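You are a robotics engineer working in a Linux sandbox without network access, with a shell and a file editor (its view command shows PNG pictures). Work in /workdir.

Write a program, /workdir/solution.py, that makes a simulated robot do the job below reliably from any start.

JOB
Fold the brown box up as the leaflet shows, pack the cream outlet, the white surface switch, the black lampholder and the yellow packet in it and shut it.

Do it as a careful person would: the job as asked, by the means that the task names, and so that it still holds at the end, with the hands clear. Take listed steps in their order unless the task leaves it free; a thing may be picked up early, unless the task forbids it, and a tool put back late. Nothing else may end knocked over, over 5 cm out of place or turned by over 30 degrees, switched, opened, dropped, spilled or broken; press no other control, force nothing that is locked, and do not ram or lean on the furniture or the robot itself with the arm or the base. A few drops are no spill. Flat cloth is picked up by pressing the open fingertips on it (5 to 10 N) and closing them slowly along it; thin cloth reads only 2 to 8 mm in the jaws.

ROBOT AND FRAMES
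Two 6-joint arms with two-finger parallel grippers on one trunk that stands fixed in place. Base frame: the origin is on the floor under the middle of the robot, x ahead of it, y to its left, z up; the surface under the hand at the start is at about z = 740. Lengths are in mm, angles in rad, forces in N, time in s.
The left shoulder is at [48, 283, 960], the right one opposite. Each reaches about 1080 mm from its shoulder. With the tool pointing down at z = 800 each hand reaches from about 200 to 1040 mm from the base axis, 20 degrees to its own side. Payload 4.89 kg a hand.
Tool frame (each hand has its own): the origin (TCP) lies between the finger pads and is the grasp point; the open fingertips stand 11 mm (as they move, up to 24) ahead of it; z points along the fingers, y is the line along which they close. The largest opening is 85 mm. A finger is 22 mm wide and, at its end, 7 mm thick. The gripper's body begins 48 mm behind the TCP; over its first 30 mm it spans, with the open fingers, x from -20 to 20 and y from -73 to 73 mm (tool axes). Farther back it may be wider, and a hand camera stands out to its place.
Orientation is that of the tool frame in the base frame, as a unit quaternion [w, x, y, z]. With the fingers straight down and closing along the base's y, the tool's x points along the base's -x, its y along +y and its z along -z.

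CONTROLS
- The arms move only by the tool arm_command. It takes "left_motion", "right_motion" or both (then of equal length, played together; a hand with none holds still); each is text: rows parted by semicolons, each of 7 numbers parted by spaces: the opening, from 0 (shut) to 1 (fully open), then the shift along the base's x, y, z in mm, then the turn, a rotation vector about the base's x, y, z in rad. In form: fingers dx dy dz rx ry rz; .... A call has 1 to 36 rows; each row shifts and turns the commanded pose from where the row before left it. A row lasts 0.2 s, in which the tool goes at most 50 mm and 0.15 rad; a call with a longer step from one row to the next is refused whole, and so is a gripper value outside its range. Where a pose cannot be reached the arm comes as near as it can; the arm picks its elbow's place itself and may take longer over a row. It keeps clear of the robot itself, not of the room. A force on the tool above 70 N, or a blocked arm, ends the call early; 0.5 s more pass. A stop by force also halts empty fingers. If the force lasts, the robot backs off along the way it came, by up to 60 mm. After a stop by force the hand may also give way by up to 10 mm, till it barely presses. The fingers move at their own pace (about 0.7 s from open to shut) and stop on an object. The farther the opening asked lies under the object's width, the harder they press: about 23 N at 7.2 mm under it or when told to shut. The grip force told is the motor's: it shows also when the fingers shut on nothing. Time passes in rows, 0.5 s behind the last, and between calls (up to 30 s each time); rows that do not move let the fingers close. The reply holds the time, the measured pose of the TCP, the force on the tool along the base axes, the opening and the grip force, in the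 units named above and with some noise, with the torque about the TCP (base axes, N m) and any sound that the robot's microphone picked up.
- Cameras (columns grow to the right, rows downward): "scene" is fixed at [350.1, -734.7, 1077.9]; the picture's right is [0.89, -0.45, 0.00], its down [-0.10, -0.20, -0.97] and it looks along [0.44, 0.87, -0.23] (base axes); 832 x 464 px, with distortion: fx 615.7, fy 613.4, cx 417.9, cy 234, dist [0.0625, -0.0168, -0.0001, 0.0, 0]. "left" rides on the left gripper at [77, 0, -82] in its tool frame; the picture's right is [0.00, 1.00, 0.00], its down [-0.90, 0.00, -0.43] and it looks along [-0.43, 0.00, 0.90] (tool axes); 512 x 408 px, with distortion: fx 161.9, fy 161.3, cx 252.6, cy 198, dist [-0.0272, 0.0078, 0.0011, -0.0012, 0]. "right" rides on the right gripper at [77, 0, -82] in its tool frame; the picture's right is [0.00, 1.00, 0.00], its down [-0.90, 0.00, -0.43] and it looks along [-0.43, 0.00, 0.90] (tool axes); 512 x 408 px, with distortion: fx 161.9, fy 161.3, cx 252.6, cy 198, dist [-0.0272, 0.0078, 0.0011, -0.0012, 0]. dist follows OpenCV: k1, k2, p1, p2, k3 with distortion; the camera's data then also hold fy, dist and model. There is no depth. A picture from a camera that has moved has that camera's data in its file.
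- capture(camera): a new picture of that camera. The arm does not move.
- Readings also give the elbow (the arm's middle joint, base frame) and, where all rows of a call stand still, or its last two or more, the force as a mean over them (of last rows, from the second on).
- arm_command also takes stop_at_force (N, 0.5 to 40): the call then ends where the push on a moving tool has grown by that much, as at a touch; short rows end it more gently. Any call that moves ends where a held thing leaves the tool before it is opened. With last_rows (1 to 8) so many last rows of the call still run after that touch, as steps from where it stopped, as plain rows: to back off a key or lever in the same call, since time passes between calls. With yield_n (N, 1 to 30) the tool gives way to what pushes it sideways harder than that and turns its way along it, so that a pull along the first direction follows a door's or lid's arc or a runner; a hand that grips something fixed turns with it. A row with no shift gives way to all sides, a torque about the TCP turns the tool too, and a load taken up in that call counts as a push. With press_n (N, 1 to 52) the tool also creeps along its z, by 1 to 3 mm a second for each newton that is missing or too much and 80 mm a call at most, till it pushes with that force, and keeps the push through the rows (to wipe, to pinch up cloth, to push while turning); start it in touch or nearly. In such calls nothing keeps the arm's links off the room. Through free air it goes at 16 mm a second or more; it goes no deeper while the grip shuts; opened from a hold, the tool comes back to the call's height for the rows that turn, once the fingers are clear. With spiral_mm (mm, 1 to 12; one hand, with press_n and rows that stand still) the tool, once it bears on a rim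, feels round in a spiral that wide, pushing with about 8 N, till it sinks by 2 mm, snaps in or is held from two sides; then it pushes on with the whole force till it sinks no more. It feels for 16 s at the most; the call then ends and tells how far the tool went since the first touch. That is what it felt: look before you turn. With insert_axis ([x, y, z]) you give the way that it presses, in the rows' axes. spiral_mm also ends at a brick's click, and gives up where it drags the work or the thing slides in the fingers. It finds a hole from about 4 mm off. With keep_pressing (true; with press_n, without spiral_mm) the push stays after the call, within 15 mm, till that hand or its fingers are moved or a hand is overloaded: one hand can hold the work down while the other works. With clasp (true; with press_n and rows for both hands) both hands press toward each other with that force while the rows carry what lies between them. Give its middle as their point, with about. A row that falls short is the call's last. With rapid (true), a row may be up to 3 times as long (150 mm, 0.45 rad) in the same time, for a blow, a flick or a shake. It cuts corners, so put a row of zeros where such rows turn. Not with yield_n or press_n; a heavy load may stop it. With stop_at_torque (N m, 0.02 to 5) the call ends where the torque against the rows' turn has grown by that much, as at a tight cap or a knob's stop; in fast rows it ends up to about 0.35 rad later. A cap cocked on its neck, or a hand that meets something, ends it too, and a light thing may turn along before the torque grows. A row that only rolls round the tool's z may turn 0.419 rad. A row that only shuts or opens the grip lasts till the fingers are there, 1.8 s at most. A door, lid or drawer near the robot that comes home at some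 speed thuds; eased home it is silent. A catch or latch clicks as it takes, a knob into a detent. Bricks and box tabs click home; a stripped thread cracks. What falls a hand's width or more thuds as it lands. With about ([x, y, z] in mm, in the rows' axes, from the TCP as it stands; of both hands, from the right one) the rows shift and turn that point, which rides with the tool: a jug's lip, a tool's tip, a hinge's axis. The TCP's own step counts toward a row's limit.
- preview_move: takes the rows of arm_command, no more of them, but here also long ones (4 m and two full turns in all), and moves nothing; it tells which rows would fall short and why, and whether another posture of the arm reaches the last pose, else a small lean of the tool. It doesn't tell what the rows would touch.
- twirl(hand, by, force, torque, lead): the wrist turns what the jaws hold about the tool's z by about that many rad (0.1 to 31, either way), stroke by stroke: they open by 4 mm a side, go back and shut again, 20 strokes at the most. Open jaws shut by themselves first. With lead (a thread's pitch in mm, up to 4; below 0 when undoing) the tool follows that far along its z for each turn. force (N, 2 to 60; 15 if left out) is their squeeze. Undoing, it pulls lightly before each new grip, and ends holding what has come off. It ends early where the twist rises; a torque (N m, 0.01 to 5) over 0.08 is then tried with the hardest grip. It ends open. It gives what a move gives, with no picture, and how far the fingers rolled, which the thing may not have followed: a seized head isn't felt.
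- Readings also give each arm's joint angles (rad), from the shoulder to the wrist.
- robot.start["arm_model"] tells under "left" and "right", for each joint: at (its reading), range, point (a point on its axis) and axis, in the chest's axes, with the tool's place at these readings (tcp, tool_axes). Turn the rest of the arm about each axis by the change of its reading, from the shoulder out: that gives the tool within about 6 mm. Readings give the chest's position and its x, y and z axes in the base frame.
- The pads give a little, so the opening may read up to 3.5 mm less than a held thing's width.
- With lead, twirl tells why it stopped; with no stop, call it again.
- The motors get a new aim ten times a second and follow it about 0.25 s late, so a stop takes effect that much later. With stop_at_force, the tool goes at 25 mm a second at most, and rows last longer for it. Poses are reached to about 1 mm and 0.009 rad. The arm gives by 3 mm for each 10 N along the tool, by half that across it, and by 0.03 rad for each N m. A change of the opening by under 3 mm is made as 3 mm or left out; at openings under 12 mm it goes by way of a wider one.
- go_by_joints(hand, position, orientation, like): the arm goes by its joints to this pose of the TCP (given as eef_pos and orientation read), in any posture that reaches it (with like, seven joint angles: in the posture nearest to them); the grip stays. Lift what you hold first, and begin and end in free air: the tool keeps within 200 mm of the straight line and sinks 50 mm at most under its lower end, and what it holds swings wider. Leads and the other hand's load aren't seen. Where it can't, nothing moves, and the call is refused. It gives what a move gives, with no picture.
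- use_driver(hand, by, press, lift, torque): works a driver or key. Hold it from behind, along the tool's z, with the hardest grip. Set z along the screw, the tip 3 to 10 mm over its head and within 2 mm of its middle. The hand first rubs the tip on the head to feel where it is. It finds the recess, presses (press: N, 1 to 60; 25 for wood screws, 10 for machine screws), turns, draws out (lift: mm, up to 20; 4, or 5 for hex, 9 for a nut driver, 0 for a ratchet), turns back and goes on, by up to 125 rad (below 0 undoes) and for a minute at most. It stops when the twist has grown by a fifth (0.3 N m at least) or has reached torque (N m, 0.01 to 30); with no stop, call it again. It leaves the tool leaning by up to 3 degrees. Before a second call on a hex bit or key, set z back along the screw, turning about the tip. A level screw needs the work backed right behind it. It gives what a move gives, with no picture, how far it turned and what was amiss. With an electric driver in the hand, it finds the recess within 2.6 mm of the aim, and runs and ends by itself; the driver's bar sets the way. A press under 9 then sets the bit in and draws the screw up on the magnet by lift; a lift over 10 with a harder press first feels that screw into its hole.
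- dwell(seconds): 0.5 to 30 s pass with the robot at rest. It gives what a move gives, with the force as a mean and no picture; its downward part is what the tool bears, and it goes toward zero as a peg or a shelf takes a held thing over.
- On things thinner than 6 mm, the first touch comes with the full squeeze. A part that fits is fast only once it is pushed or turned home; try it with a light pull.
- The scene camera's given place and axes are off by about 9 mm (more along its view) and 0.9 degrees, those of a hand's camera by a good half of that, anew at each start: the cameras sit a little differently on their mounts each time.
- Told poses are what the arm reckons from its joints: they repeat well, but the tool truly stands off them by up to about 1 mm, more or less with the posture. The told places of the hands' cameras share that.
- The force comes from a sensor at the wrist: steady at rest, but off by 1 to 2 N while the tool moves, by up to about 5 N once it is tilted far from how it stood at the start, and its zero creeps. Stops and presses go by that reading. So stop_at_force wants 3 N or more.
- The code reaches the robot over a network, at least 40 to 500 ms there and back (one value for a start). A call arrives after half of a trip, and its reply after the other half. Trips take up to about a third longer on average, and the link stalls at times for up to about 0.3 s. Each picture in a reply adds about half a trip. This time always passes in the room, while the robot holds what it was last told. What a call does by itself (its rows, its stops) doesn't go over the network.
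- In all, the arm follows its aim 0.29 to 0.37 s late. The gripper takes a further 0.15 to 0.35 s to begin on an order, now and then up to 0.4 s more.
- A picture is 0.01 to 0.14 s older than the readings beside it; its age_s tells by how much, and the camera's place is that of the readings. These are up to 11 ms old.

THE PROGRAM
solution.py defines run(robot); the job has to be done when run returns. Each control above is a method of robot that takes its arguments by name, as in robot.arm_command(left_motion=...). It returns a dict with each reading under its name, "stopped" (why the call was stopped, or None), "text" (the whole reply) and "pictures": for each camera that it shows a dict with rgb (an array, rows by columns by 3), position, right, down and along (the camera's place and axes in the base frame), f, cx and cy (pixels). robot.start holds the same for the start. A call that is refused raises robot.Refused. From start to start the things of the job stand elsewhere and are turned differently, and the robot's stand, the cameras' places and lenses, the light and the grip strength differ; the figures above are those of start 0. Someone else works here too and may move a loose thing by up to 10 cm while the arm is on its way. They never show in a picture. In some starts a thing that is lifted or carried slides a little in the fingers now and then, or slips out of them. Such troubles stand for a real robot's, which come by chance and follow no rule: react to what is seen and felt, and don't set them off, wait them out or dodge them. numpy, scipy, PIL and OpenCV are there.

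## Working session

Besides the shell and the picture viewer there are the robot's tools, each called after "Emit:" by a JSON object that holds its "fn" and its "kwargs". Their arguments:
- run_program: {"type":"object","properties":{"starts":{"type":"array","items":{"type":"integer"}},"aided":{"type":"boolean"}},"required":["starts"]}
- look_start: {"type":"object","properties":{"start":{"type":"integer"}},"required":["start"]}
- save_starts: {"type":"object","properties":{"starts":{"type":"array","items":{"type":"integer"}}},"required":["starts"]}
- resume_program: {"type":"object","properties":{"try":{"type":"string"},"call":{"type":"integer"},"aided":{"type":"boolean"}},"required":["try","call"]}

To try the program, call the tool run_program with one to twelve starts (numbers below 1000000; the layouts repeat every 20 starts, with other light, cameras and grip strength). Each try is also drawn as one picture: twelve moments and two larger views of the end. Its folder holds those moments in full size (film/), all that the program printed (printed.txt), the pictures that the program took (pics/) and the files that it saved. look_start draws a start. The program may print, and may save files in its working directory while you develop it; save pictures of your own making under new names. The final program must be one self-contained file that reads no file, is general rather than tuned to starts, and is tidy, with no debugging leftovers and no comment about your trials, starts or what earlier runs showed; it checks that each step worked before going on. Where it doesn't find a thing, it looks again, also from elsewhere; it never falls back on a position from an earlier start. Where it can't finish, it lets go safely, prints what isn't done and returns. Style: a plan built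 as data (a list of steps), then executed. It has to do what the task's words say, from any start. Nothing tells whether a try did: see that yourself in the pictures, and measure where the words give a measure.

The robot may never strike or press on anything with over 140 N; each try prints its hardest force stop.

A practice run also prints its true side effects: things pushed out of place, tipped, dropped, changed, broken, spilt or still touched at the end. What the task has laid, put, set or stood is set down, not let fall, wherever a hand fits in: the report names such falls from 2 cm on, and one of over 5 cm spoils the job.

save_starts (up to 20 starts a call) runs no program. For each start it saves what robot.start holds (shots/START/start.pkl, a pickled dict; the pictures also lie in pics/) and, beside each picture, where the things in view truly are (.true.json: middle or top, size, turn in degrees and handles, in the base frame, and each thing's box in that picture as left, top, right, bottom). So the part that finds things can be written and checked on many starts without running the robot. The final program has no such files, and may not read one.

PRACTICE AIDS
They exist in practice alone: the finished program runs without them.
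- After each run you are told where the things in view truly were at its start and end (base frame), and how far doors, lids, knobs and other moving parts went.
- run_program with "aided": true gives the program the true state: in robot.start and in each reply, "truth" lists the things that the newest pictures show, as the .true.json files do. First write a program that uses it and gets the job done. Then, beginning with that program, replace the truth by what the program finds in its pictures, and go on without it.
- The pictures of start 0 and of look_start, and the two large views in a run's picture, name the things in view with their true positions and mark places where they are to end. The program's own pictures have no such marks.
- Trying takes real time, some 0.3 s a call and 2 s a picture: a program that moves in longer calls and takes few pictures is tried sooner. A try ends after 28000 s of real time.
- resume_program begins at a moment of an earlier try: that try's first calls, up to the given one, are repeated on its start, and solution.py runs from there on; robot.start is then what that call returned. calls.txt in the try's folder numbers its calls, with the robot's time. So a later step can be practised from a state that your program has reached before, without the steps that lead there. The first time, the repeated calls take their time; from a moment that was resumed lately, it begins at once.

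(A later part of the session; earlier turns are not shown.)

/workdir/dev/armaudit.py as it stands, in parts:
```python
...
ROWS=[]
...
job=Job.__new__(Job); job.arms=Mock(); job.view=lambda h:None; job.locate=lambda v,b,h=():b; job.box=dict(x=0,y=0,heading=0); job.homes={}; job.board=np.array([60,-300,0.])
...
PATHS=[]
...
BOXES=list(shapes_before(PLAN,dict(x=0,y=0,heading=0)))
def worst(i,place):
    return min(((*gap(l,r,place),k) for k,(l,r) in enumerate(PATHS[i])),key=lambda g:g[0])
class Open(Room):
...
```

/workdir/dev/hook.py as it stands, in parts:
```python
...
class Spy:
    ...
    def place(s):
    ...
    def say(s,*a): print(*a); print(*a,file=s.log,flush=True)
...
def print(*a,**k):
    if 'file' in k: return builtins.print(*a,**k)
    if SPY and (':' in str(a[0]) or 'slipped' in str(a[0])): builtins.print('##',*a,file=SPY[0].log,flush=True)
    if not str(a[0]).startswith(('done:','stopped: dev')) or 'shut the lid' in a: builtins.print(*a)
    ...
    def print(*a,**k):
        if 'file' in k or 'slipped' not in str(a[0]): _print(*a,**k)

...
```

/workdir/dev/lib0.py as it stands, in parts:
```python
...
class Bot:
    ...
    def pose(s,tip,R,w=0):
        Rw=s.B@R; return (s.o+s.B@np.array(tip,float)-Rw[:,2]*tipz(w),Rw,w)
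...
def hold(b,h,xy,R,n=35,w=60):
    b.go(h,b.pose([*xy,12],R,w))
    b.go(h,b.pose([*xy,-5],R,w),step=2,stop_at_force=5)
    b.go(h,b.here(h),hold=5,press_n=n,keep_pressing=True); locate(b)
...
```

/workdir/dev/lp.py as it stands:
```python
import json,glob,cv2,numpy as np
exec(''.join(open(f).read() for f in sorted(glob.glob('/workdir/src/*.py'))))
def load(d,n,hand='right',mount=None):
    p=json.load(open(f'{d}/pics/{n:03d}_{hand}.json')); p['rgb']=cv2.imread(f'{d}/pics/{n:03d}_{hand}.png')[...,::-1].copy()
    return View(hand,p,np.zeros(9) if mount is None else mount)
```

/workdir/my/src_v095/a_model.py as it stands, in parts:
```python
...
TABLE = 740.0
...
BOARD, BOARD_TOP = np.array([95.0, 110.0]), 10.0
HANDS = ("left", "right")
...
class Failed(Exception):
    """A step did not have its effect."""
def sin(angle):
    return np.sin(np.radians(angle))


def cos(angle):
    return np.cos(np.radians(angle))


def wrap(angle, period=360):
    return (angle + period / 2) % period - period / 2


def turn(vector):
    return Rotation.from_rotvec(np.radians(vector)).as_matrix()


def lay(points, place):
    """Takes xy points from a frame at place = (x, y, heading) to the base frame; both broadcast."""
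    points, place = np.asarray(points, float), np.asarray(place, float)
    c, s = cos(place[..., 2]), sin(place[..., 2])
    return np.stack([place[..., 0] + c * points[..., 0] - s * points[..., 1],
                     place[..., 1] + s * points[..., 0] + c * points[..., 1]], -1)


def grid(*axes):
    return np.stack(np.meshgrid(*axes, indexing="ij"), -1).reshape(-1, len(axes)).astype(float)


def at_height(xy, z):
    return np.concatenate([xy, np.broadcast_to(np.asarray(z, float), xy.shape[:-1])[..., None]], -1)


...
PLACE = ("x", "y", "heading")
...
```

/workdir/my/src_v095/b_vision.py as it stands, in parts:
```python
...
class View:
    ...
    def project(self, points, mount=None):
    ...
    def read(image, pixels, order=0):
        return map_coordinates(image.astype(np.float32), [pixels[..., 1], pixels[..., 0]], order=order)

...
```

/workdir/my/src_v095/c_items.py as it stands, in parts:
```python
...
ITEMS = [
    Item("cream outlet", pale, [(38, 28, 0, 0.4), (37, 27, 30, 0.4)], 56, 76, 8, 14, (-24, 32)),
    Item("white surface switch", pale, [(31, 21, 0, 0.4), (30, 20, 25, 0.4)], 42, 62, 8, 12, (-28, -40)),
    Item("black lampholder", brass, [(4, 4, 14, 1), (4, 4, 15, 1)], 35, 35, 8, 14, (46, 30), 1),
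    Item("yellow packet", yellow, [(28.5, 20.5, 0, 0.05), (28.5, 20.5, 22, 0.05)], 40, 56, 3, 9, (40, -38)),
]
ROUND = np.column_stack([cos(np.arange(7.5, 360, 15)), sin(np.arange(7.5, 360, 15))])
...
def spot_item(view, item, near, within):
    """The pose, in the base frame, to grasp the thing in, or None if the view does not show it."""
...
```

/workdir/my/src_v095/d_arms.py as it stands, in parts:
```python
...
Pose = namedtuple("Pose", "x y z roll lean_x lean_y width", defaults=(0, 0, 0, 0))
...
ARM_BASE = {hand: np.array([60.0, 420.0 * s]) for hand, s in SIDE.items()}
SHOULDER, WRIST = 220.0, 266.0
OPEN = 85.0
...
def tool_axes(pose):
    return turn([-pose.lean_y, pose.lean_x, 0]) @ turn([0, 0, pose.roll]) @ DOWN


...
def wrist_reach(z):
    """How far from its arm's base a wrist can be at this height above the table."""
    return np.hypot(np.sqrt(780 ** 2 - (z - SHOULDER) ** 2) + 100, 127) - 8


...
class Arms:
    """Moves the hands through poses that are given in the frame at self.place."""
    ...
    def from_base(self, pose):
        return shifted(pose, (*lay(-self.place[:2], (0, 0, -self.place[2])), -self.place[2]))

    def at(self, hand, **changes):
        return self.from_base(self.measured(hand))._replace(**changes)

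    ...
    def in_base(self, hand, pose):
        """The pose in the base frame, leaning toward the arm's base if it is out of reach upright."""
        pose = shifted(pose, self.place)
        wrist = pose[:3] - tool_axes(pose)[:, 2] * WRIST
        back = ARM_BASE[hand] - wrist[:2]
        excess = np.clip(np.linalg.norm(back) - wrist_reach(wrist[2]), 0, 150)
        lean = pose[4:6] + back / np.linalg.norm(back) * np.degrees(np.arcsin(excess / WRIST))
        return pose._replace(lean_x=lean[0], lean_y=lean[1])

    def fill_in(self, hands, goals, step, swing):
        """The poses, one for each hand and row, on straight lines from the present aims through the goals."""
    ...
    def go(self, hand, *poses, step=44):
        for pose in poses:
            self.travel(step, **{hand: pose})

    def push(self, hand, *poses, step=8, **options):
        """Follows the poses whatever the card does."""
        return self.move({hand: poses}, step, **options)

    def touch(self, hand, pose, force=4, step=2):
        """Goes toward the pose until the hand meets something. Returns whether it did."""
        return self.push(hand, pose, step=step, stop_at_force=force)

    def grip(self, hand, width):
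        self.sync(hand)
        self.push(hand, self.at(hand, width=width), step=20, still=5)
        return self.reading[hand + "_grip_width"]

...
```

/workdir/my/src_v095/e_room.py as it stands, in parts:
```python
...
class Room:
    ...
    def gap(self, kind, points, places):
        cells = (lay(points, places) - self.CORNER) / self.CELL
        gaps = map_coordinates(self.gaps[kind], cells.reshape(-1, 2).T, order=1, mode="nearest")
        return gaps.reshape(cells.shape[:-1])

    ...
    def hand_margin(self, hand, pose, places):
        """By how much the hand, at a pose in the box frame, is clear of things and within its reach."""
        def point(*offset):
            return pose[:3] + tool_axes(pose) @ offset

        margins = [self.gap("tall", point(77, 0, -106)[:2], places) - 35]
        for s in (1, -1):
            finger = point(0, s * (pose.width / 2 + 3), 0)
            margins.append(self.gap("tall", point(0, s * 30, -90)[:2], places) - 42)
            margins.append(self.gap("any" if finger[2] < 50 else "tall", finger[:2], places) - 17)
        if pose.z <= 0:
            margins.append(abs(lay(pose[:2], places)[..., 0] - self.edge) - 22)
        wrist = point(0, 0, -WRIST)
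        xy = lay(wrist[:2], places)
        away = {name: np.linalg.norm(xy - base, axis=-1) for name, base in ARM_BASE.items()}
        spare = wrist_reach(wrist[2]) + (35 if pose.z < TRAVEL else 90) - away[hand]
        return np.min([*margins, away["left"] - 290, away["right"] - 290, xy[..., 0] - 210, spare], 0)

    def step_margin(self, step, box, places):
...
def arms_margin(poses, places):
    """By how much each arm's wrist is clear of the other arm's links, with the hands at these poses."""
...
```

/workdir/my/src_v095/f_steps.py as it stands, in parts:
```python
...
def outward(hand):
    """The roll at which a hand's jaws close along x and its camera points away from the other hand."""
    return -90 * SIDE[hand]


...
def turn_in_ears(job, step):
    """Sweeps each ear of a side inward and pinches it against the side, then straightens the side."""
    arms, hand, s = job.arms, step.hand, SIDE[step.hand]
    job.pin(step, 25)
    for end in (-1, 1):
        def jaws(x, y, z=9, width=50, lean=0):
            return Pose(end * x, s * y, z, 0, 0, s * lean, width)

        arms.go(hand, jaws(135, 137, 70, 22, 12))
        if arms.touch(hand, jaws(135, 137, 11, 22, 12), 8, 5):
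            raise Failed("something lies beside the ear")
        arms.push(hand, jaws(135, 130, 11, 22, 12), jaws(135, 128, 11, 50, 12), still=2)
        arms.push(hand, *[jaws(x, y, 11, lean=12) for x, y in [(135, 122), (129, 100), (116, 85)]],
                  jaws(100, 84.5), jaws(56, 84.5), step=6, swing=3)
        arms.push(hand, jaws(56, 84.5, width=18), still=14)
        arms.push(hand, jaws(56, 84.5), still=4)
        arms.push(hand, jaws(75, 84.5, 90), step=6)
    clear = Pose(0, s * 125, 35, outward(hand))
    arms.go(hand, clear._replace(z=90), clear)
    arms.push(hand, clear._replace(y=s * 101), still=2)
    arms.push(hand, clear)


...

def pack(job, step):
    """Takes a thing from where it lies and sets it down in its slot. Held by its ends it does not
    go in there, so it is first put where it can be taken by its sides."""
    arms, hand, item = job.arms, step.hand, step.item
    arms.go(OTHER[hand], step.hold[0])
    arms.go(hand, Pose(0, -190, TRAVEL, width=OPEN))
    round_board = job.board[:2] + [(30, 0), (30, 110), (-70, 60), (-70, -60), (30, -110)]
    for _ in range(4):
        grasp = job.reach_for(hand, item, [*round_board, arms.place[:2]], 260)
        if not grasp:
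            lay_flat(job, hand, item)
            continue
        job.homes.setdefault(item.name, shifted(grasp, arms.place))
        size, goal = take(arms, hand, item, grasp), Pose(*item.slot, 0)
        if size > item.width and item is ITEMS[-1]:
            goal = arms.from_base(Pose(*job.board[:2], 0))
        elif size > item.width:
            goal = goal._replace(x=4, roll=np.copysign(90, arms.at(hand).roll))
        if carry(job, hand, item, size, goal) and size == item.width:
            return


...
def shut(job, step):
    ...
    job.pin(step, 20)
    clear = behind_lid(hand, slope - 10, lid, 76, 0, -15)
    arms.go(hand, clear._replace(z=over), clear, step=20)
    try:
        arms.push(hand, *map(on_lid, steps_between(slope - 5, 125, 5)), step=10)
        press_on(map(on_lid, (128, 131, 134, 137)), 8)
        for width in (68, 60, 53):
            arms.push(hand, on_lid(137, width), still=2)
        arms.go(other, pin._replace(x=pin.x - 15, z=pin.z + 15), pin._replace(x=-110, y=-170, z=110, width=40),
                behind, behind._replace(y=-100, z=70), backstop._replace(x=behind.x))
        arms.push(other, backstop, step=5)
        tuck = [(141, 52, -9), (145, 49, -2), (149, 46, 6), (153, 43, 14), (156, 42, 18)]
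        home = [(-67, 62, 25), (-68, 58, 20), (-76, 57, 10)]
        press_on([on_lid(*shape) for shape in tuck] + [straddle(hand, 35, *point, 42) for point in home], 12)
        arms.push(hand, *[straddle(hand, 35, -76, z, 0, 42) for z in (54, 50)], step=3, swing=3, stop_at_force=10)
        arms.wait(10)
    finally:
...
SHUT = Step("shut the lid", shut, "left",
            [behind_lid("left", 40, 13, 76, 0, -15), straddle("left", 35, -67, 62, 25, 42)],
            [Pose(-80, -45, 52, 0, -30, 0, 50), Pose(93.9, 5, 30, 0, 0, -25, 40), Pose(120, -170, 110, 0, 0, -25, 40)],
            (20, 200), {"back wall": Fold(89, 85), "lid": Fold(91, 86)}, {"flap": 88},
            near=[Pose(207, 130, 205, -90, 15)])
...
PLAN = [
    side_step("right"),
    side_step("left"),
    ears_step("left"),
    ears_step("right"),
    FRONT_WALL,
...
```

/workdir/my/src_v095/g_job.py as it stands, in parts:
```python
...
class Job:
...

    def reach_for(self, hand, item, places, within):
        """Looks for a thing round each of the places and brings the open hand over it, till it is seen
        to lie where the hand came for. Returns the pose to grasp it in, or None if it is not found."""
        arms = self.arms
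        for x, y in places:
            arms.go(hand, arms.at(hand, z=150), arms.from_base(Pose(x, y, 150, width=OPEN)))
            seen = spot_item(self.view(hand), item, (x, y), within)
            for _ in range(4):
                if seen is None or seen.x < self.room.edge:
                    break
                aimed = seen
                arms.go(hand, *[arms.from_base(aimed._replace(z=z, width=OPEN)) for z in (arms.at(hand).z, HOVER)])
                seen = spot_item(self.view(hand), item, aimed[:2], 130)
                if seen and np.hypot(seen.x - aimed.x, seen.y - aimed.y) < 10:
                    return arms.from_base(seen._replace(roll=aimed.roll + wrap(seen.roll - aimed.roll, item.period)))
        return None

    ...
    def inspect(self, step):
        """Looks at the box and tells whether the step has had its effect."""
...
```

View /workdir/my/a.png

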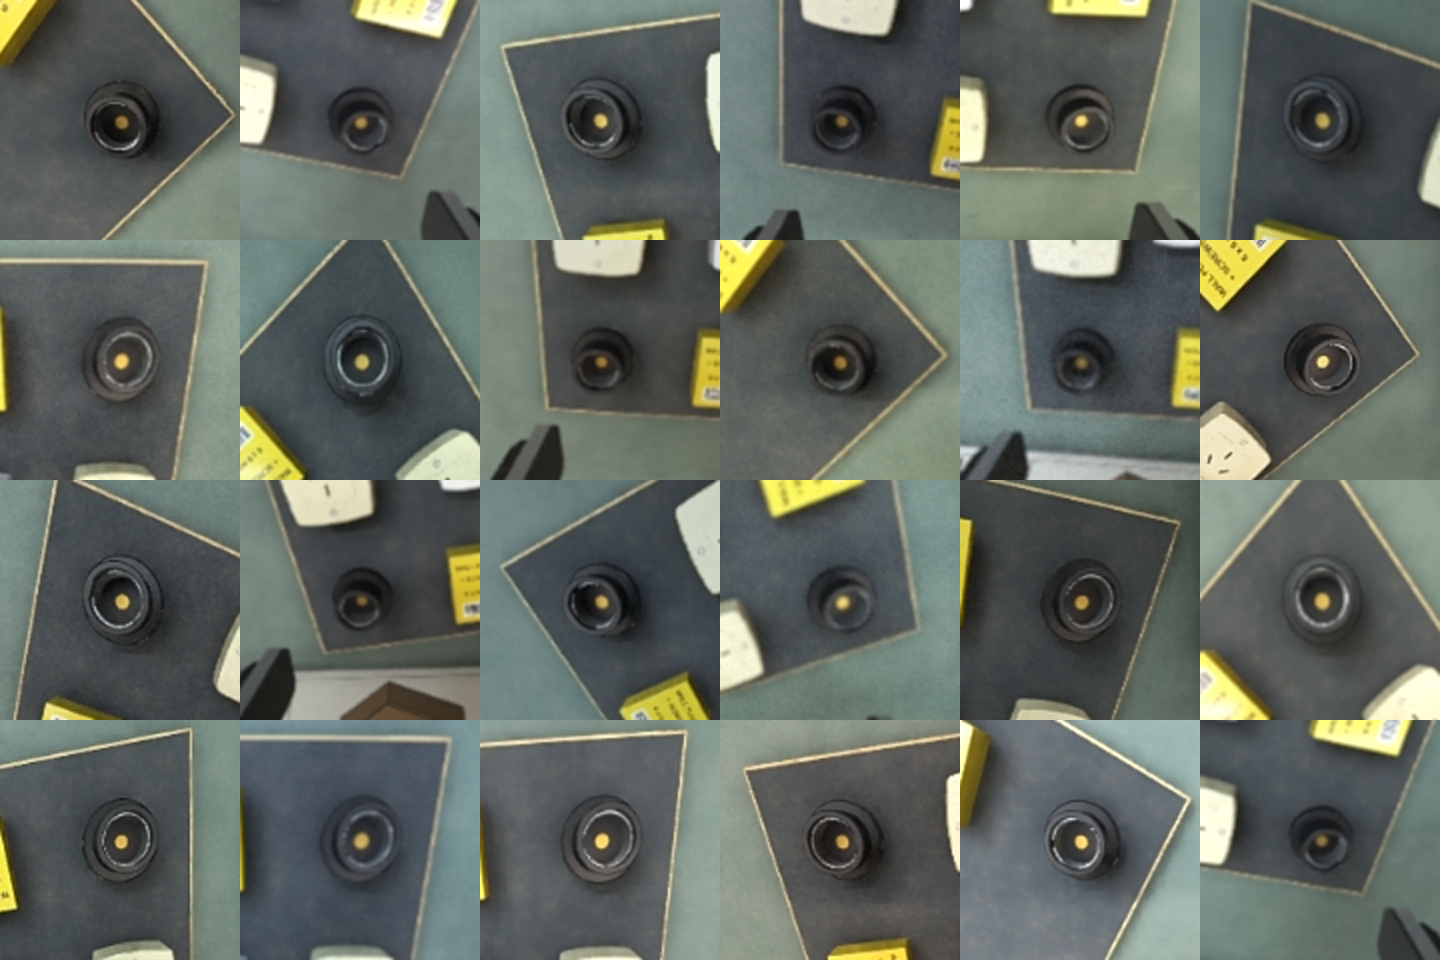

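```bash
cd /workdir; grep -H "slipped\|not to be seen\|not in the jaws\|no room" runs/0{61,65,66,67,78,79,87,88,89,91,95,96}_*/printed.txt | sort | uniq -c | cut -c1-140; ls -d runs/0{61,65,66,67,78,79,87,88,89,91,95,96}_* | wc -l; grep -Hv "^done" runs/0{88,89,91,95,96}_*/printed.txt | grep -v "slipped\|90562" | cut -c1-150
```

```text
      4 runs/065_start207/printed.txt:pack the cream outlet: the cream outlet is not to be seen
      1 runs/066_start217/printed.txt:pack the yellow packet: the yellow packet has slipped out of the jaws
      2 runs/067_start319/printed.txt:pack the cream outlet: the cream outlet has slipped out of the jaws
      1 runs/078_start405/printed.txt:pack the white surface switch: the white surface switch has slipped out of the jaws
      1 runs/079_start435/printed.txt:pack the cream outlet: the cream outlet has slipped out of the jaws
      1 runs/087_start441/printed.txt:stopped: the blank is not to be seen
      1 runs/087_start454/printed.txt:the black lampholder has slipped out of the jaws
      2 runs/087_start457/printed.txt:the white surface switch has slipped out of the jaws
      1 runs/088_start503/printed.txt:the black lampholder has slipped out of the jaws
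      1 runs/089_start509/printed.txt:pack the white surface switch: the white surface switch is not in the jaws
      1 runs/089_start509/printed.txt:the white surface switch has slipped out of the jaws
      1 runs/089_start514/printed.txt:the yellow packet has slipped out of the jaws
      1 runs/096_start678910/printed.txt:the white surface switch has slipped out of the jaws
      5 runs/096_start90562/printed.txt:pack the black lampholder: the black lampholder is not to be seen
      1 runs/096_start90562/printed.txt:the black lampholder has slipped out of the jaws
108
runs/088_start519/printed.txt:raise the back wall: the edge does not come up
runs/089_start504/printed.txt:stopped: 5 attempts to pack the black lampholder have failed
runs/089_start504/printed.txt:not done: pack the black lampholder, pack the yellow packet, shut the lid
runs/089_start509/printed.txt:pack the white surface switch: the white surface switch is not in the jaws
runs/089_start516/printed.txt:roll in the inner wall: the inner wall jams in the jaws
runs/089_start516/printed.txt:stand the lid up: stopped in row 15 (right hand): the force on the tool passed its limit at 70 N (the readings are from 
runs/091_start604/printed.txt:stopped: 5 attempts to raise the front wall have failed
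runs/091_start604/printed.txt:not done: raise the front wall, roll in the inner wall, raise the back wall, lay the lid down, fold the flap, fold the l
runs/096_start123403/printed.txt:turn in the right ears: stopped in row 4 (left hand): the force on the tool passed its limit at 70 N (the readings ar
runs/096_start123403/printed.txt:turn in the right ears: a hand does not get to its place
runs/096_start41821/printed.txt:shut the lid: an arm would meet the robot
runs/096_start41821/printed.txt:stopped: an arm would meet the robot
runs/096_start41821/printed.txt:not done: shut the lid
```

```bash
cd /workdir; cat > dev/bodyaudit.py <<'EOT'
exec(open('/workdir/dev/armaudit.py').read())
room=Open(); P=grid(np.arange(340,800,15),np.arange(-100,360,15),np.arange(-30,31,6))
for i,(st,b) in enumerate(zip(PLAN,BOXES)):
    ok=P[room.step_margin(st,b,P)>-1]; o=f'{i} {len(ok)}'
    for j,h in enumerate(HANDS):
        poses=[p[j] for p in PATHS[i]]; W=np.array([(p[:3]-tool_axes(p)[:,2]*WRIST)[:2] for p in poses])
        XY=lay(W[None],ok[:,None]); D=np.min([np.linalg.norm(XY-B,axis=-1) for B in ARM_BASE.values()],0)
        a,k=np.unravel_index(D.argmin(),D.shape); a2,k2=np.unravel_index(XY[...,0].argmin(),D.shape)
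        if D.min()<275: o+=f'\n    {h} d{D.min():.0f} bad {np.mean(D.min(1)<268):.3f} at {ok[a]} {np.array(poses[k])}'
        if XY[...,0].min()<200: o+=f'\n    {h} x{XY[...,0].min():.0f} bad {np.mean(XY[...,0].min(1)<190):.3f} at {ok[a2]} {np.array(poses[k2])}'
    print(o)
EOT
python dev/bodyaudit.py
```

```text
0 9960
    left d256 bad 0.001 at [340. 185.  30.] [  0. 120. 130. -90.   0.   0.  60.]
1 9491
2 7000
    left d271 bad 0.000 at [400. 305. -18.] [-100.   84.    9.    0.    0.    0.   50.]
3 7631
    left d256 bad 0.001 at [340. 185.  30.] [  0. 120. 130. -90.   0.   0.  60.]
    right d248 bad 0.001 at [370. 350.  -6.] [-100.  -84.    9.    0.    0.    0.   50.]
4 3816
    left d182 bad 0.074 at [415. 245.  24.] [-199.  130.  130.    0.    0.    0.    0.]
    left x165 bad 0.002 at [400. 230.  24.] [-199.  130.  130.    0.    0.    0.    0.]
5 3139
    left d214 bad 0.034 at [460. 215.  18.] [-169.  130.  130.  -90.  -10.    0.   42.]
6 5301
    left d213 bad 0.014 at [340.  95.  30.] [ 52. 121. 126. -90.   0.  30.   0.]
    right d270 bad 0.000 at [ 340. -100.  -24.] [ -40. -150.  130.    0.    0.    0.   40.]
7 7965
    left d265 bad 0.001 at [400. 215.  30.] [-40. 130. 130.   0.   0.   0.   0.]
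    right d270 bad 0.000 at [ 340. -100.  -24.] [ -40. -150.  130.    0.    0.    0.   40.]
8 3148
    left d203 bad 0.034 at [340. 335.  30.] [-25. 110. 130.   0.   0.   0.   0.]
9 6214
10 6898
11 3917
12 3832
13 3832
14 3832
15 3832
16 4204
    left d252 bad 0.009 at [430. 155.  30.] [-55. 200. 250. -90.   0.   0.  42.]
    right d193 bad 0.055 at [ 430. -100.    6.] [-110. -170.  110.    0.  -30.    0.   40.]
    right x135 bad 0.072 at [ 430. -100.  -30.] [-110. -170.  110.    0.  -30.    0.   40.]
```

```bash
cd /workdir; python - <<'EOT'
import re
def sub(f,a,b):
    s=open(f).read(); assert s.count(a)==1,(f,a,s.count(a)); open(f,'w').write(s.replace(a,b))
sub('src/d_arms.py','''        """The pose in the base frame, leaning toward the arm's base if it is out of reach upright."""''',
'''        """The pose in the base frame, leaning if the wrist would be too far from the arm's base or too near it."""''')
sub('src/d_arms.py','''        excess = np.clip(np.linalg.norm(back) - wrist_reach(wrist[2]), 0, 150)
        lean = pose[4:6] + back / np.linalg.norm(back) * np.degrees(np.arcsin(excess / WRIST))''',
'''        distance = np.linalg.norm(back)
        excess = np.clip(distance - np.clip(distance, NEAREST - 10, wrist_reach(wrist[2])), -150, 150)
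        lean = pose[4:6] + back / distance * np.degrees(np.arcsin(excess / WRIST))''')
sub('src/d_arms.py','SHOULDER, WRIST = 220.0, 266.0','SHOULDER, WRIST, NEAREST = 220.0, 266.0, 290.0')
sub('src/e_room.py','away["left"] - 290, away["right"] - 290','away["left"] - NEAREST, away["right"] - NEAREST')
sub('src/f_steps.py','''pin._replace(x=-110, y=-170, z=110, width=40),''','''Pose(-100, -170, 110, 0, -12, 0, 40),''')
sub('src/f_steps.py','''    for end in (-1, 1):
        def jaws(x, y, z=9, width=50, lean=0):
            return Pose(end * x, s * y, z, 0, 0, s * lean, width)

''','''    for end, ear in ((-1, "front ear"), (1, "back ear")):
        def jaws(x, y, z=9, width=50, lean=0):
            return Pose(end * x, s * y, z, 0, 0, s * lean, width)

        if job.box.get(f"{hand} {ear}", 0) > 75:
            continue
''')
sub('src/f_steps.py','clear = Pose(0, s * 125, 35, outward(hand))','clear = Pose(0, s * 138, 35, outward(hand))')
EOT
cat > dev/bodyaudit2.py <<'EOT'
# dense paths with the real in_base at sampled near places
exec(open('/workdir/dev/armaudit.py').read())
room=Open(); P=grid(np.arange(340,800,15),np.arange(-100,360,15),np.arange(-30,31,6)); rng=np.random.default_rng(0)
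class Real(Mock):
    in_base=Arms.in_base
    def force(s,h): return np.array([*(5*np.sign(s.at(h)[:2])),0])
    def move(s,paths,step,swing=7.5,still=0,carrying=False,**o):
        for poses in s.fill_in(paths,[[s.in_base(h,q) for h,q in zip(paths,p)] for p in zip(*paths.values())],25,7.5):
            s.aim.update(zip(paths,poses)); ROWS.append((s.aim['left'],s.aim['right']))
        return False
for i in (0,3,4,5,6,7,8,16):
    st,b=PLAN[i],BOXES[i]; ok=P[room.step_margin(st,b,P)>-1]
    W=np.array([(p[:3]-tool_axes(p)[:,2]*WRIST)[:2] for pp in PATHS[i] for p in pp]); XY=lay(W[None],ok[:,None])
    D=np.min([np.linalg.norm(XY-B,axis=-1) for B in ARM_BASE.values()],0).min(1); bad=ok[D<280]; res=[]
    for pl in bad[rng.permutation(len(bad))[:14]]:
        job.arms=Real(); job.arms.place=pl; job.box=b|dict(zip(PLACE,pl)); job.arms.aim={h:job.arms.in_base(h,p) for h,p in zip(HANDS,PATHS[i][0])}
        ROWS.clear(); st.action(job,st); job.inspect(st)
        W=np.array([(p[:3]-tool_axes(p)[:,2]*WRIST)[:2] for pp in ROWS for p in pp])
        res.append((min(np.linalg.norm(W-B,axis=1).min() for B in ARM_BASE.values()),W[:,0].min(),min(gap(l,r,np.zeros(3))[0] for l,r in ROWS[::2])))
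    res=np.array(res); print(i,len(bad),'/',len(ok),'d',np.sort(res[:,0])[:5],'x',np.sort(res[:,1])[:3],'gap',np.sort(res[:,2])[:4])
ok=P[room.step_margin(SHUT,BOXES[16],P)>-1]; print(sorted((round(worst(16,p)[0]),*worst(16,p)[1:]) for p in ok[rng.permutation(len(ok))[:25]])[:6])
EOT
python dev/bodyaudit2.py; python dev/bodyaudit.py | tail -4
```

```text
0 38 / 9960 d [280. 280. 280. 280. 280.] x [293. 298. 299.] gap [53. 53. 53. 53.]
3 58 / 7631 d [265. 276. 280. 280. 280.] x [213. 216. 235.] gap [ 7. 22. 28. 43.]
4 377 / 3816 d [280. 280. 280. 280. 280.] x [216. 234. 234.] gap [15. 17. 18. 19.]
5 162 / 3139 d [280. 280. 280. 280. 280.] x [217. 221. 223.] gap [24. 24. 25. 26.]
6 179 / 5301 d [277. 277. 278. 278. 278.] x [240. 251. 251.] gap [37. 38. 39. 39.]
7 94 / 7965 d [280. 280. 280. 280. 280.] x [270. 272. 284.] gap [19. 22. 24. 25.]
8 148 / 3148 d [283. 285. 286. 286. 287.] x [297. 302. 317.] gap [12. 15. 18. 18.]
16 175 / 4204 d [277. 278. 278. 278. 279.] x [202. 210. 217.] gap [34. 34. 34. 34.]
[(2, 'upper', 'w3', 42), (31, 'upper', 'w3', 46), (34, 'link', 'cam', 121), (34, 'link', 'cam', 121), (34, 'link', 'cam', 121), (34, 'link', 'cam', 121)]
16 4204
    left d252 bad 0.009 at [430. 155.  30.] [-55. 200. 250. -90.   0.   0.  42.]
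    right d244 bad 0.005 at [415. -85.  12.] [ -80. -120.  130.    0.  -30.    0.   50.]
    right x186 bad 0.007 at [ 430. -100.  -30.] [ -80. -120.  130.    0.  -30.    0.   50.]
```

```bash
cd /workdir; cat > /tmp/b3.py <<'EOT'
exec(open('/workdir/dev/bodyaudit2.py').read().split('for i in (0,3')[0])
i=16; st,b=PLAN[i],BOXES[i]|{'back wall':38,'lid':13}; M=room.step_margin(st,b,P); A=np.min([arms_margin({'left':p,'right':st.hold[0]},P) for p in [st.work[0],*st.near]],0)
ok=P[(M>-1)&(A<25)]; print(len(ok),(M>-1).sum()); res=[]
for pl in ok[rng.permutation(len(ok))[:50]]:
    job.arms=Real(); job.arms.place=pl; job.box=b|dict(zip(PLACE,pl)); job.arms.aim={h:job.arms.in_base(h,p) for h,p in zip(HANDS,PATHS[i][0])}
    ROWS.clear(); st.action(job,st); job.inspect(st)
    g=min(((*gap(l,r,np.zeros(3)),k) for k,(l,r) in enumerate(ROWS)),key=lambda g:g[0])
    res.append((round(g[0]),g[1],g[2],str(pl),*[str(np.array(job.arms.from_base(p))) for p in ROWS[g[3]]]))
for r in sorted(res)[:8]: print(*r)
EOT
python /tmp/b3.py
```

```text
300 4204
22 upper w2 [580. 305. -30.] [207. 130. 217. -90.  15.   0.  76.] [-80. -45.  52.   0. -30.   0.  50.]
23 upper w2 [580. 335. -30.] [207. 130. 217. -90.  15.   0.  76.] [-80. -45.  52.   0. -30.  -0.  50.]
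25 upper w2 [565. 320. -30.] [207. 130. 217. -90.  15.   0.  76.] [-80. -45.  52.   0. -30.   0.  50.]
28 upper w3 [535.  65. -30.] [205.  35. 134. -90.  15.   0.  76.] [-80. -45.  52.   0. -30.   0.  50.]
29 upper w2 [565. 320. -24.] [207. 130. 217. -90.  15.   0.  76.] [-80. -45.  52.   0. -30.   0.  50.]
29 upper w3 [565. 110. -24.] [205.  35. 134. -90.  15.   0.  76.] [-80. -45.  52.   0. -30.   0.  50.]
30 upper w2 [580. 305. -24.] [207. 130. 217. -90.  15.   0.  76.] [-80. -45.  52.   0. -30.   0.  50.]
30 upper w2 [595. 290. -30.] [207. 130. 217. -90.  12.  -1.  76.] [-80. -45.  52.   0. -30.   0.  50.]
```

```bash
cd /workdir; cp -r src my/src_v099; tail -3 runs/096_start90562/calls.txt; sed -n 548,572p runs/096_start90562/calls.txt | tr '\n' ';'; python - <<'EOT'
import cv2,numpy as np
d='runs/096_start90562/pics/'
exec(open('/workdir/dev/lp.py').read())
ims=[]
for n in (630,632,634,636,647,649,666,668):
    v=load('runs/096_start90562',n,mount=np.array([-0.75,  2.79,  4.48, -0.85, -0.28, -0.15, -0.26,  0.06, -0.17])); u=v.project(np.array([574,-74,772.])).astype(int)
    im=cv2.copyMakeBorder(v.picture['rgb'],40,40,40,40,0)[u[1]:u[1]+80,u[0]:u[0]+80]
    ims.append(cv2.resize(np.clip(im[...,::-1]*1.6,0,255).astype(np.uint8),None,fx=4,fy=4,interpolation=cv2.INTER_CUBIC))
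cv2.imwrite('my/a.png',np.vstack([np.hstack(ims[:4]),np.hstack(ims[4:])]))
EOT
```

```text
662 1588.7 s capture
663 1590.8 s arm_command
664 1592.8 s arm_command
548 1434.0 s arm_command;549 1436.4 s arm_command;550 1438.1 s arm_command;551 1439.7 s arm_command;552 1440.1 s capture;553 1440.7 s capture;554 1441.2 s capture;555 1442.3 s capture;556 1444.7 s arm_command;557 1446.2 s arm_command;558 1448.2 s arm_command;559 1448.6 s capture;560 1450.7 s arm_command;561 1451.0 s capture;562 1452.9 s arm_command;563 1454.5 s arm_command;564 1454.9 s capture;565 1456.8 s arm_command;566 1460.2 s arm_command;567 1463.4 s arm_command;568 1465.6 s arm_command;569 1467.2 s arm_command;570 1469.8 s arm_command;571 1470.1 s capture;572 1472.2 s arm_command;
```

View /workdir/my/a.png

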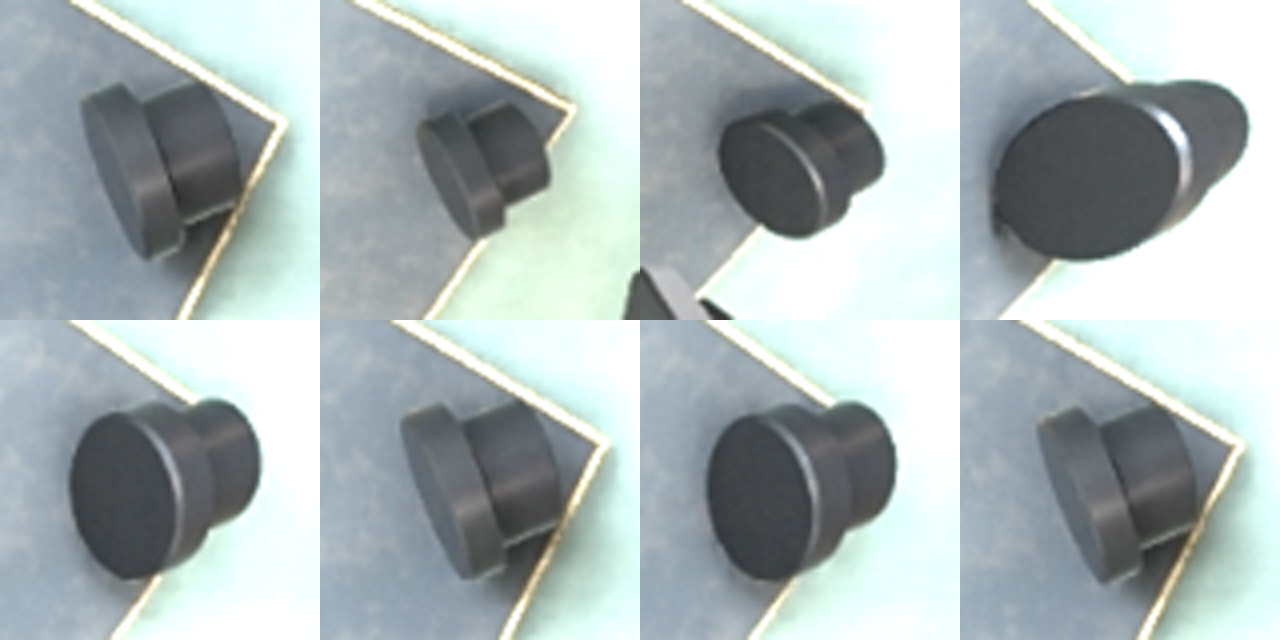

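```bash
cd /workdir; cat > dev/ly.py <<'EOT'
exec(open('/workdir/dev/lp.py').read())
import time
np.set_printoptions(precision=2,suppress=True,linewidth=200)
def rims(tilt=103,R=((-16.5,24),(-5.5,24),(16.5,19)),span=100):
    a=np.linspace(-span,span,13)
    return np.array([np.vstack([at_height(r*np.column_stack([-cos(a+d),sin(a+d)]),h) for h,r in R])@turn([0,tilt,0]).T+(0,0,TABLE+22) for d in (0,5)])
def score(views,places,shape):
    pts=at_height(lay(shape[:,None,:,:2],places[:,None,:3]),shape[:,None,:,2]+places[:,3:])
    S=[]
    for v in views:
        p,q=v.project(pts); t=(q-p)/np.linalg.norm(q-p,axis=-1,keepdims=True)
        gy,gx=(v.read(g,p) for g in np.gradient(v.light))
        S.append((np.minimum(abs(gx*t[...,1]-gy*t[...,0]),.08)-np.minimum(abs(gx*t[...,0]+gy*t[...,1]),.08)).mean(1)/.08)
    return np.array(S)
if __name__=='__main__':
    M=np.array([-0.75,  2.79,  4.48, -0.85, -0.28, -0.15, -0.26,  0.06, -0.17])
    V=[load('runs/096_start90562',n,mount=M) for n in (627,630,632,634,636,638)]
    P=grid(574+np.arange(-15,16,1.5),-74+np.arange(-15,16,1.5),np.arange(-180,180,10),[0,10])
    t=time.time(); S=score(V,P,rims()); print(time.time()-t); s=S.mean(0)
    for i in np.argsort(-s)[:4]: print(P[i],s[i],S[:,i])
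    b=P[s.argmax()]; far=abs(wrap(P[:,2]-b[2]))>40; print('other',P[far][s[far].argmax()],s[far].max())
    P=b+grid(np.arange(-2,3),np.arange(-2,3),[-5,0,5],[-1,0,1])
    res=[(score(V,P,rims(t,((-16.5,24),(h,24),(e,r)))).mean(0).max(),t,h,e,r) for t in (90,98,103,108) for h in (-8,-6.5,-5.5,-4) for r in (17,18,19,20) for e in (15.5,16.5)]
    print(np.array(sorted(res)[::-1][:6]))
EOT
python dev/ly.py
```

```text
3.914489269256592
[574. -74. 110.  10.] 0.3763036430648787 [0.51 0.25 0.26 0.37 0.37 0.5 ]
[575.5 -74.  110.   10. ] 0.3227651820804705 [0.45 0.24 0.27 0.31 0.38 0.28]
[572.5 -74.  110.   10. ] 0.3001126398640395 [0.34 0.26 0.24 0.26 0.26 0.43]
[575.5 -72.5 110.   10. ] 0.29993760695223287 [0.31 0.16 0.31 0.28 0.37 0.37]
other [581.5 -65.   60.   10. ] 0.14712913477967685
[[  0.44 108.    -6.5   16.5   18.  ]
 [  0.44 108.    -8.    16.5   17.  ]
 [  0.44 108.    -6.5   16.5   17.  ]
 [  0.43 108.    -6.5   15.5   19.  ]
 [  0.43 108.    -6.5   15.5   17.  ]
 [  0.43 108.    -5.5   16.5   18.  ]]
```

```bash
cd /workdir; python - <<'EOT'
def sub(f,a,b):
    s=open(f).read(); assert s.count(a)==1,(f,a,s.count(a)); open(f,'w').write(s.replace(a,b))
open('src/c_items.py','a').write('''

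def spot_tumbled_lampholder(views, spots):
    """Matches the three rims of the lampholder, as it lies on its side, with the edges in the views
    at the darkest of the spots. Returns x, y, the heading of its mouth and the floor's height, or None."""
    light = [view.read(cv2.GaussianBlur(view.light, (0, 0), 4), view.project(at_height(spots, TABLE + 28)))
             for view in views]
    places = np.array([(*spot, *rest) for spot in spots[np.argsort(np.median(light, 0))[:500]]
                       for rest in grid(np.arange(0, 360, 12), [0, BOARD_TOP])])
    arcs = ROUND[ROUND[:, 0] < 0.2] @ np.array([turn([0, 0, a])[:2, :2] for a in (0, 5)])
    rims = np.hstack([at_height(radius * arcs, z) for radius, z in ((24, -16.5), (24, -6.5), (18, 16.5))])
    rims = rims[:, None] @ turn([0, 107, 0]).T
    points = at_height(lay(rims[..., :2], places[:, None]), TABLE + 22 + rims[..., 2] + places[:, 3:])
    match = np.zeros(len(places))
    for view in views:
        pixels, ahead = view.project(points)
        along = (ahead - pixels) @ (1, 1j)
        down, right = (view.read(slope, pixels) for slope in np.gradient(view.light))
        slope = (right + 1j * down) * abs(along) / along / 0.08
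        match += np.mean(np.minimum(abs(slope.imag), 1) - np.minimum(abs(slope.real), 1), 1) / len(views)
    MATCH.append(match.max())
    return places[np.argmax(match)] if match.max() > 0.18 else None
MATCH = []
''')
sub('src/g_job.py','''    def reach_for(self, hand, item, places, within):''','''    def view_over(self, hand, place):
        self.arms.go(hand, self.arms.at(hand, z=150), self.arms.from_base(Pose(*place, 150, width=OPEN)))
        return self.view(hand)

    def reach_for(self, hand, item, places, within):''')
sub('src/g_job.py','''        for x, y in places:
            arms.go(hand, arms.at(hand, z=150), arms.from_base(Pose(x, y, 150, width=OPEN)))
            seen = spot_item(self.view(hand), item, (x, y), within)
''','''        for place in places:
            seen = spot_item(self.view_over(hand, place), item, place, within)
''')
sub('src/f_steps.py','''def pack(job, step):''','''def stand_up(job, hand, item, places):
    """Looks from the places for the lampholder on its side and tips it on to its foot by the rim of its mouth."""
    arms = job.arms
    spots = job.board[:2] + grid(np.arange(-170, 171, 2), np.arange(-170, 251, 2))
    lying = spot_tumbled_lampholder([job.view_over(hand, place) for place in places],
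                                    spots[spots[:, 0] > job.room.edge])
    if lying is None:
        raise Failed(f"the {item.name} is not to be seen")
    way = [arms.from_base(Pose(*lay((out, 0), lying), lying[3] + z, wrap(lying[2], 180)))
           for out, z in [(42, 150), (42, 60), (42, 28), (32, 28), (16, 39), (-12, 46)]]
    arms.go(hand, *way[:2])
    arms.push(hand, *way[2:], step=3, stop_at_force=8)


def pack(job, step):''')
EOT
cat > dev/e_tum.py <<'EOT'
def exp(job,step,N=4):
    S=job.robot; arms=job.arms; hand='right'; item=ITEMS[2]; rng=np.random.default_rng(int(abs(job.board[0])*10))
    places=[*(job.board[:2] + [(30, 0), (30, 110), (-70, 60), (-70, -60), (30, -110)]),arms.place[:2]]
    def truth():
        job.view_over(hand,job.board[:2]+(30,40)); t=S.fresh.get(item.name); return t
    _s=spot_tumbled_lampholder; K=[0]
    def spy(views,spots):
        r=_s(views,spots); t=S.T[item.name]; K[0]+=1
        pickle.dump(dict(views=[(v.hand,v.picture,v.mount.copy()) for v in views],spots=spots,truth=t,board=job.board),open(f'lying{K[0]}.pkl','wb'))
        S.say('L',t['centre'],t['tilt'],'want',round(want),'m%.2f'%MATCH[-1],None if r is None else np.array([r[0]-t['centre'][0],r[1]-t['centre'][1],wrap(r[2]),r[3]]))
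        return r
    globals()['spot_tumbled_lampholder']=spy
    for k in range(N):
        t=truth(); want=999
        if t['tilt']<30:
            x,y,z=t['centre']; B=lambda *a: arms.from_base(Pose(*a)); z-=TABLE
            arms.go(hand,B(x,y,150,-90,0,0,60),B(x,y,90,-90,0,25,60)); arms.touch(hand,B(x,y,z+1,-90,0,25,60),6,5); arms.grip(hand,27)
            pk=np.array(S.T['yellow packet']['centre'][:2])
            while True:
                q=rng.uniform(-1,1,2)*(BOARD-28); x,y=lay(q,job.board)
                if np.linalg.norm(pk-(x,y))>70 and x<job.room.edge+290: break
            roll=rng.choice([-90,90])+rng.uniform(-60,60); 
            arms.go(hand,arms.at(hand,z=90),B(x,y,90,-90,0,-55,27),step=20); arms.touch(hand,B(x,y,30,-90,0,-55,27),4,4); arms.grip(hand,70); arms.go(hand,arms.at(hand,z=110),B(x,y,110,-90,0,0,70),step=15)
            S.capture(camera=hand); t=S.fresh.get(item.name); x1,y1,_=t['centre']
            arms.go(hand,B(x1,y1+9,70,-90,0,0,70)); arms.touch(hand,B(x1,y1+9,22,-90,0,0,70),6,5); arms.grip(hand,40); z=22
            if k==N-1:
                for _ in range(300):
                    q=rng.uniform(-1,1,2)*(BOARD+60); p=lay(q,job.board); b=arms.from_base(Pose(*p,0))
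                    if max(abs(q)-BOARD)>30 and job.room.edge+60<p[0]<job.room.edge+280 and b.y<-170 and p[1]>job.board[1]-60: x,y=p; z=12; break
            arms.go(hand,arms.at(hand,z=70),B(x,y,70,roll,0,0,40),step=20); arms.touch(hand,B(x,y,z-2,roll,0,0,40),3,3); arms.grip(hand,66); arms.go(hand,arms.at(hand,z=110),step=15); want=roll
        try: stand_up(job,hand,item,places[::-1])
        except Failed as e: print('failed',e)
        t=truth(); S.say('  ->',t['centre'],t['tilt'])
EOT
dev/xb.sh 096_start90562 14 571 dev/e_tum.py
```

```text
resume runs/096_start90562 call 571
```

Emit:
{"fn": "resume_program", "kwargs": {"try": "096_start90562", "call": 571, "aided": true}}

```text
start 90562: the program ran to its end; ended at 1794 s after 139 calls; force stops 0; side effects: none; picture: runs/100_start90562/film.png
truly, at the start (base frame, mm): brown box middle [623.0, 174.0, 741.0], turned -86.0 degrees; cream outlet middle [681.0, -154.0, 765.0], turned -118.0 degrees; brown box inside top [625.0, 175.0, 743.0], turned -86.0 degrees; white surface switch middle [638.0, -236.0, 763.0], turned -118.0 degrees; black lampholder middle [588.0, -106.0, 766.0], turned -118.0 degrees; yellow packet middle [545.0, -187.0, 761.0], turned -118.0 degrees; brown box back wall middle [729.0, 182.0, 741.0], turned to -0.0 degrees (shut 90.0, open 0.0); brown box left side middle [615.0, 290.0, 741.0], turned to 0.0 degrees (shut 90.0, open 0.0); brown box left back ear middle [721.0, 297.0, 741.0], turned to 0.0 degrees (shut 90.0, open 0.0); brown box front wall middle [517.0, 167.0, 741.0], turned to -0.0 degrees (shut 90.0, open 0.0); brown box right side middle [631.0, 58.0, 741.0], turned to 0.0 degrees (shut 90.0, open 0.0); brown box right back ear middle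 [736.0, 66.0, 741.0], turned to 0.0 degrees (shut 90.0, open 0.0); brown box lid middle [830.0, 188.0, 741.0], turned to -0.0 degrees (shut 90.0, open 0.0); brown box left front ear middle [508.0, 283.0, 741.0], turned to -0.0 degrees (shut 90.0, open 0.0); brown box wall top middle [489.0, 165.0, 741.0], turned to -0.0 degrees (shut 90.0, open 0.0); brown box left lid wing middle [826.0, 294.0, 741.0], turned to 0.0 degrees (shut 90.0, open 0.0)
truly, at the end (base frame, mm): brown box middle [552.0, 159.0, 741.0], turned -93.0 degrees; cream outlet middle [531.0, 192.0, 758.0], turned -93.0 degrees; brown box inside top [554.0, 159.0, 743.0], turned -93.0 degrees; white surface switch middle [522.0, 119.0, 756.0], turned -92.0 degrees; black lampholder middle [684.0, -157.0, 766.0], turned -4.0 degrees; yellow packet middle [543.0, -191.0, 761.0], turned -117.0 degrees; small black board middle [613.0, -174.0, 745.0], turned -117.0 degrees; brown box left side middle [557.0, 251.0, 766.0], turned to 89.1 degrees (shut 90.0, open 0.0); brown box right lid wing middle [707.0, 65.0, 844.0], turned to 92.4 degrees (shut 90.0, open 0.0); brown box left lid wing middle [716.0, 238.0, 844.0], turned to 90.1 degrees (shut 90.0, open 0.0); brown box left back ear middle [634.0, 219.0, 766.0], turned to 88.6 degrees (shut 90.0, open 0.0); brown box left front ear middle [477.0, 225.0, 766.0], turned to 89.6 degrees (shut 90.0, open 0.0); brown box right side middle [548.0, 67.0, 766.0], turned to 89.1 degrees (shut 90.0, open 0.0); brown box right back ear middle [627.0, 91.0, 766.0], turned to 90.2 degrees (shut 90.0, open 0.0); brown box wall top middle [474.0, 163.0, 791.0], turned to 88.9 degrees (shut 90.0, open 0.0); brown box inner wall middle [478.0, 162.0, 767.0],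 turned to 90.2 degrees (shut 90.0, open 0.0)
truly, parts that move: brown box back wall turns from 90 (shut) to 0 (open) degrees: -0 at the start, -0 to 84.6 on the way, 39.4 at the end; brown box left side turns from 90 (shut) to 0 (open) degrees: 0 at the start, 0 to 134.1 on the way, 89.1 at the end; brown box left back ear turns from 90 (shut) to 0 (open) degrees: 0 at the start, 0 to 155.9 on the way, 88.6 at the end; brown box front wall turns from 90 (shut) to 0 (open) degrees: -0 at the start, -0 to 92.2 on the way, 89.4 at the end; brown box right side turns from 90 (shut) to 0 (open) degrees: 0 at the start, 0 to 131.8 on the way, 89.1 at the end; brown box right back ear turns from 90 (shut) to 0 (open) degrees: 0 at the start, 0 to 159.3 on the way, 90.2 at the end; brown box lid turns from 90 (shut) to 0 (open) degrees: -0 at the start, -0 to 25.9 on the way, 8.3 at the end; brown box left front ear turns from 90 (shut) to 0 (open) degrees: -0 at the start, -0 to 154.2 on the way, 89.6 at the end
place [552.4 158.9  -2.9]
L [574.0, -74.0, 772.0] 106 want 999 m0.42 [  0.   0. 108.  10.]
  -> [580.0, -111.0, 766.0] 0
L [678.0, -160.0, 772.0] 106 want 36 m0.35 [ 0.  0. 36. 10.]
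  -> [648.0, -184.0, 766.0] 0
L [620.0, -118.0, 772.0] 106 want -94 m0.21 [ -2.   0. -96.  10.]
  -> [632.0, -52.0, 762.0] 15
L [700.0, -153.0, 766.0] 0 want 116 m0.24 [10.  3. 12.  0.]
  -> [684.0, -157.0, 766.0] 0
```

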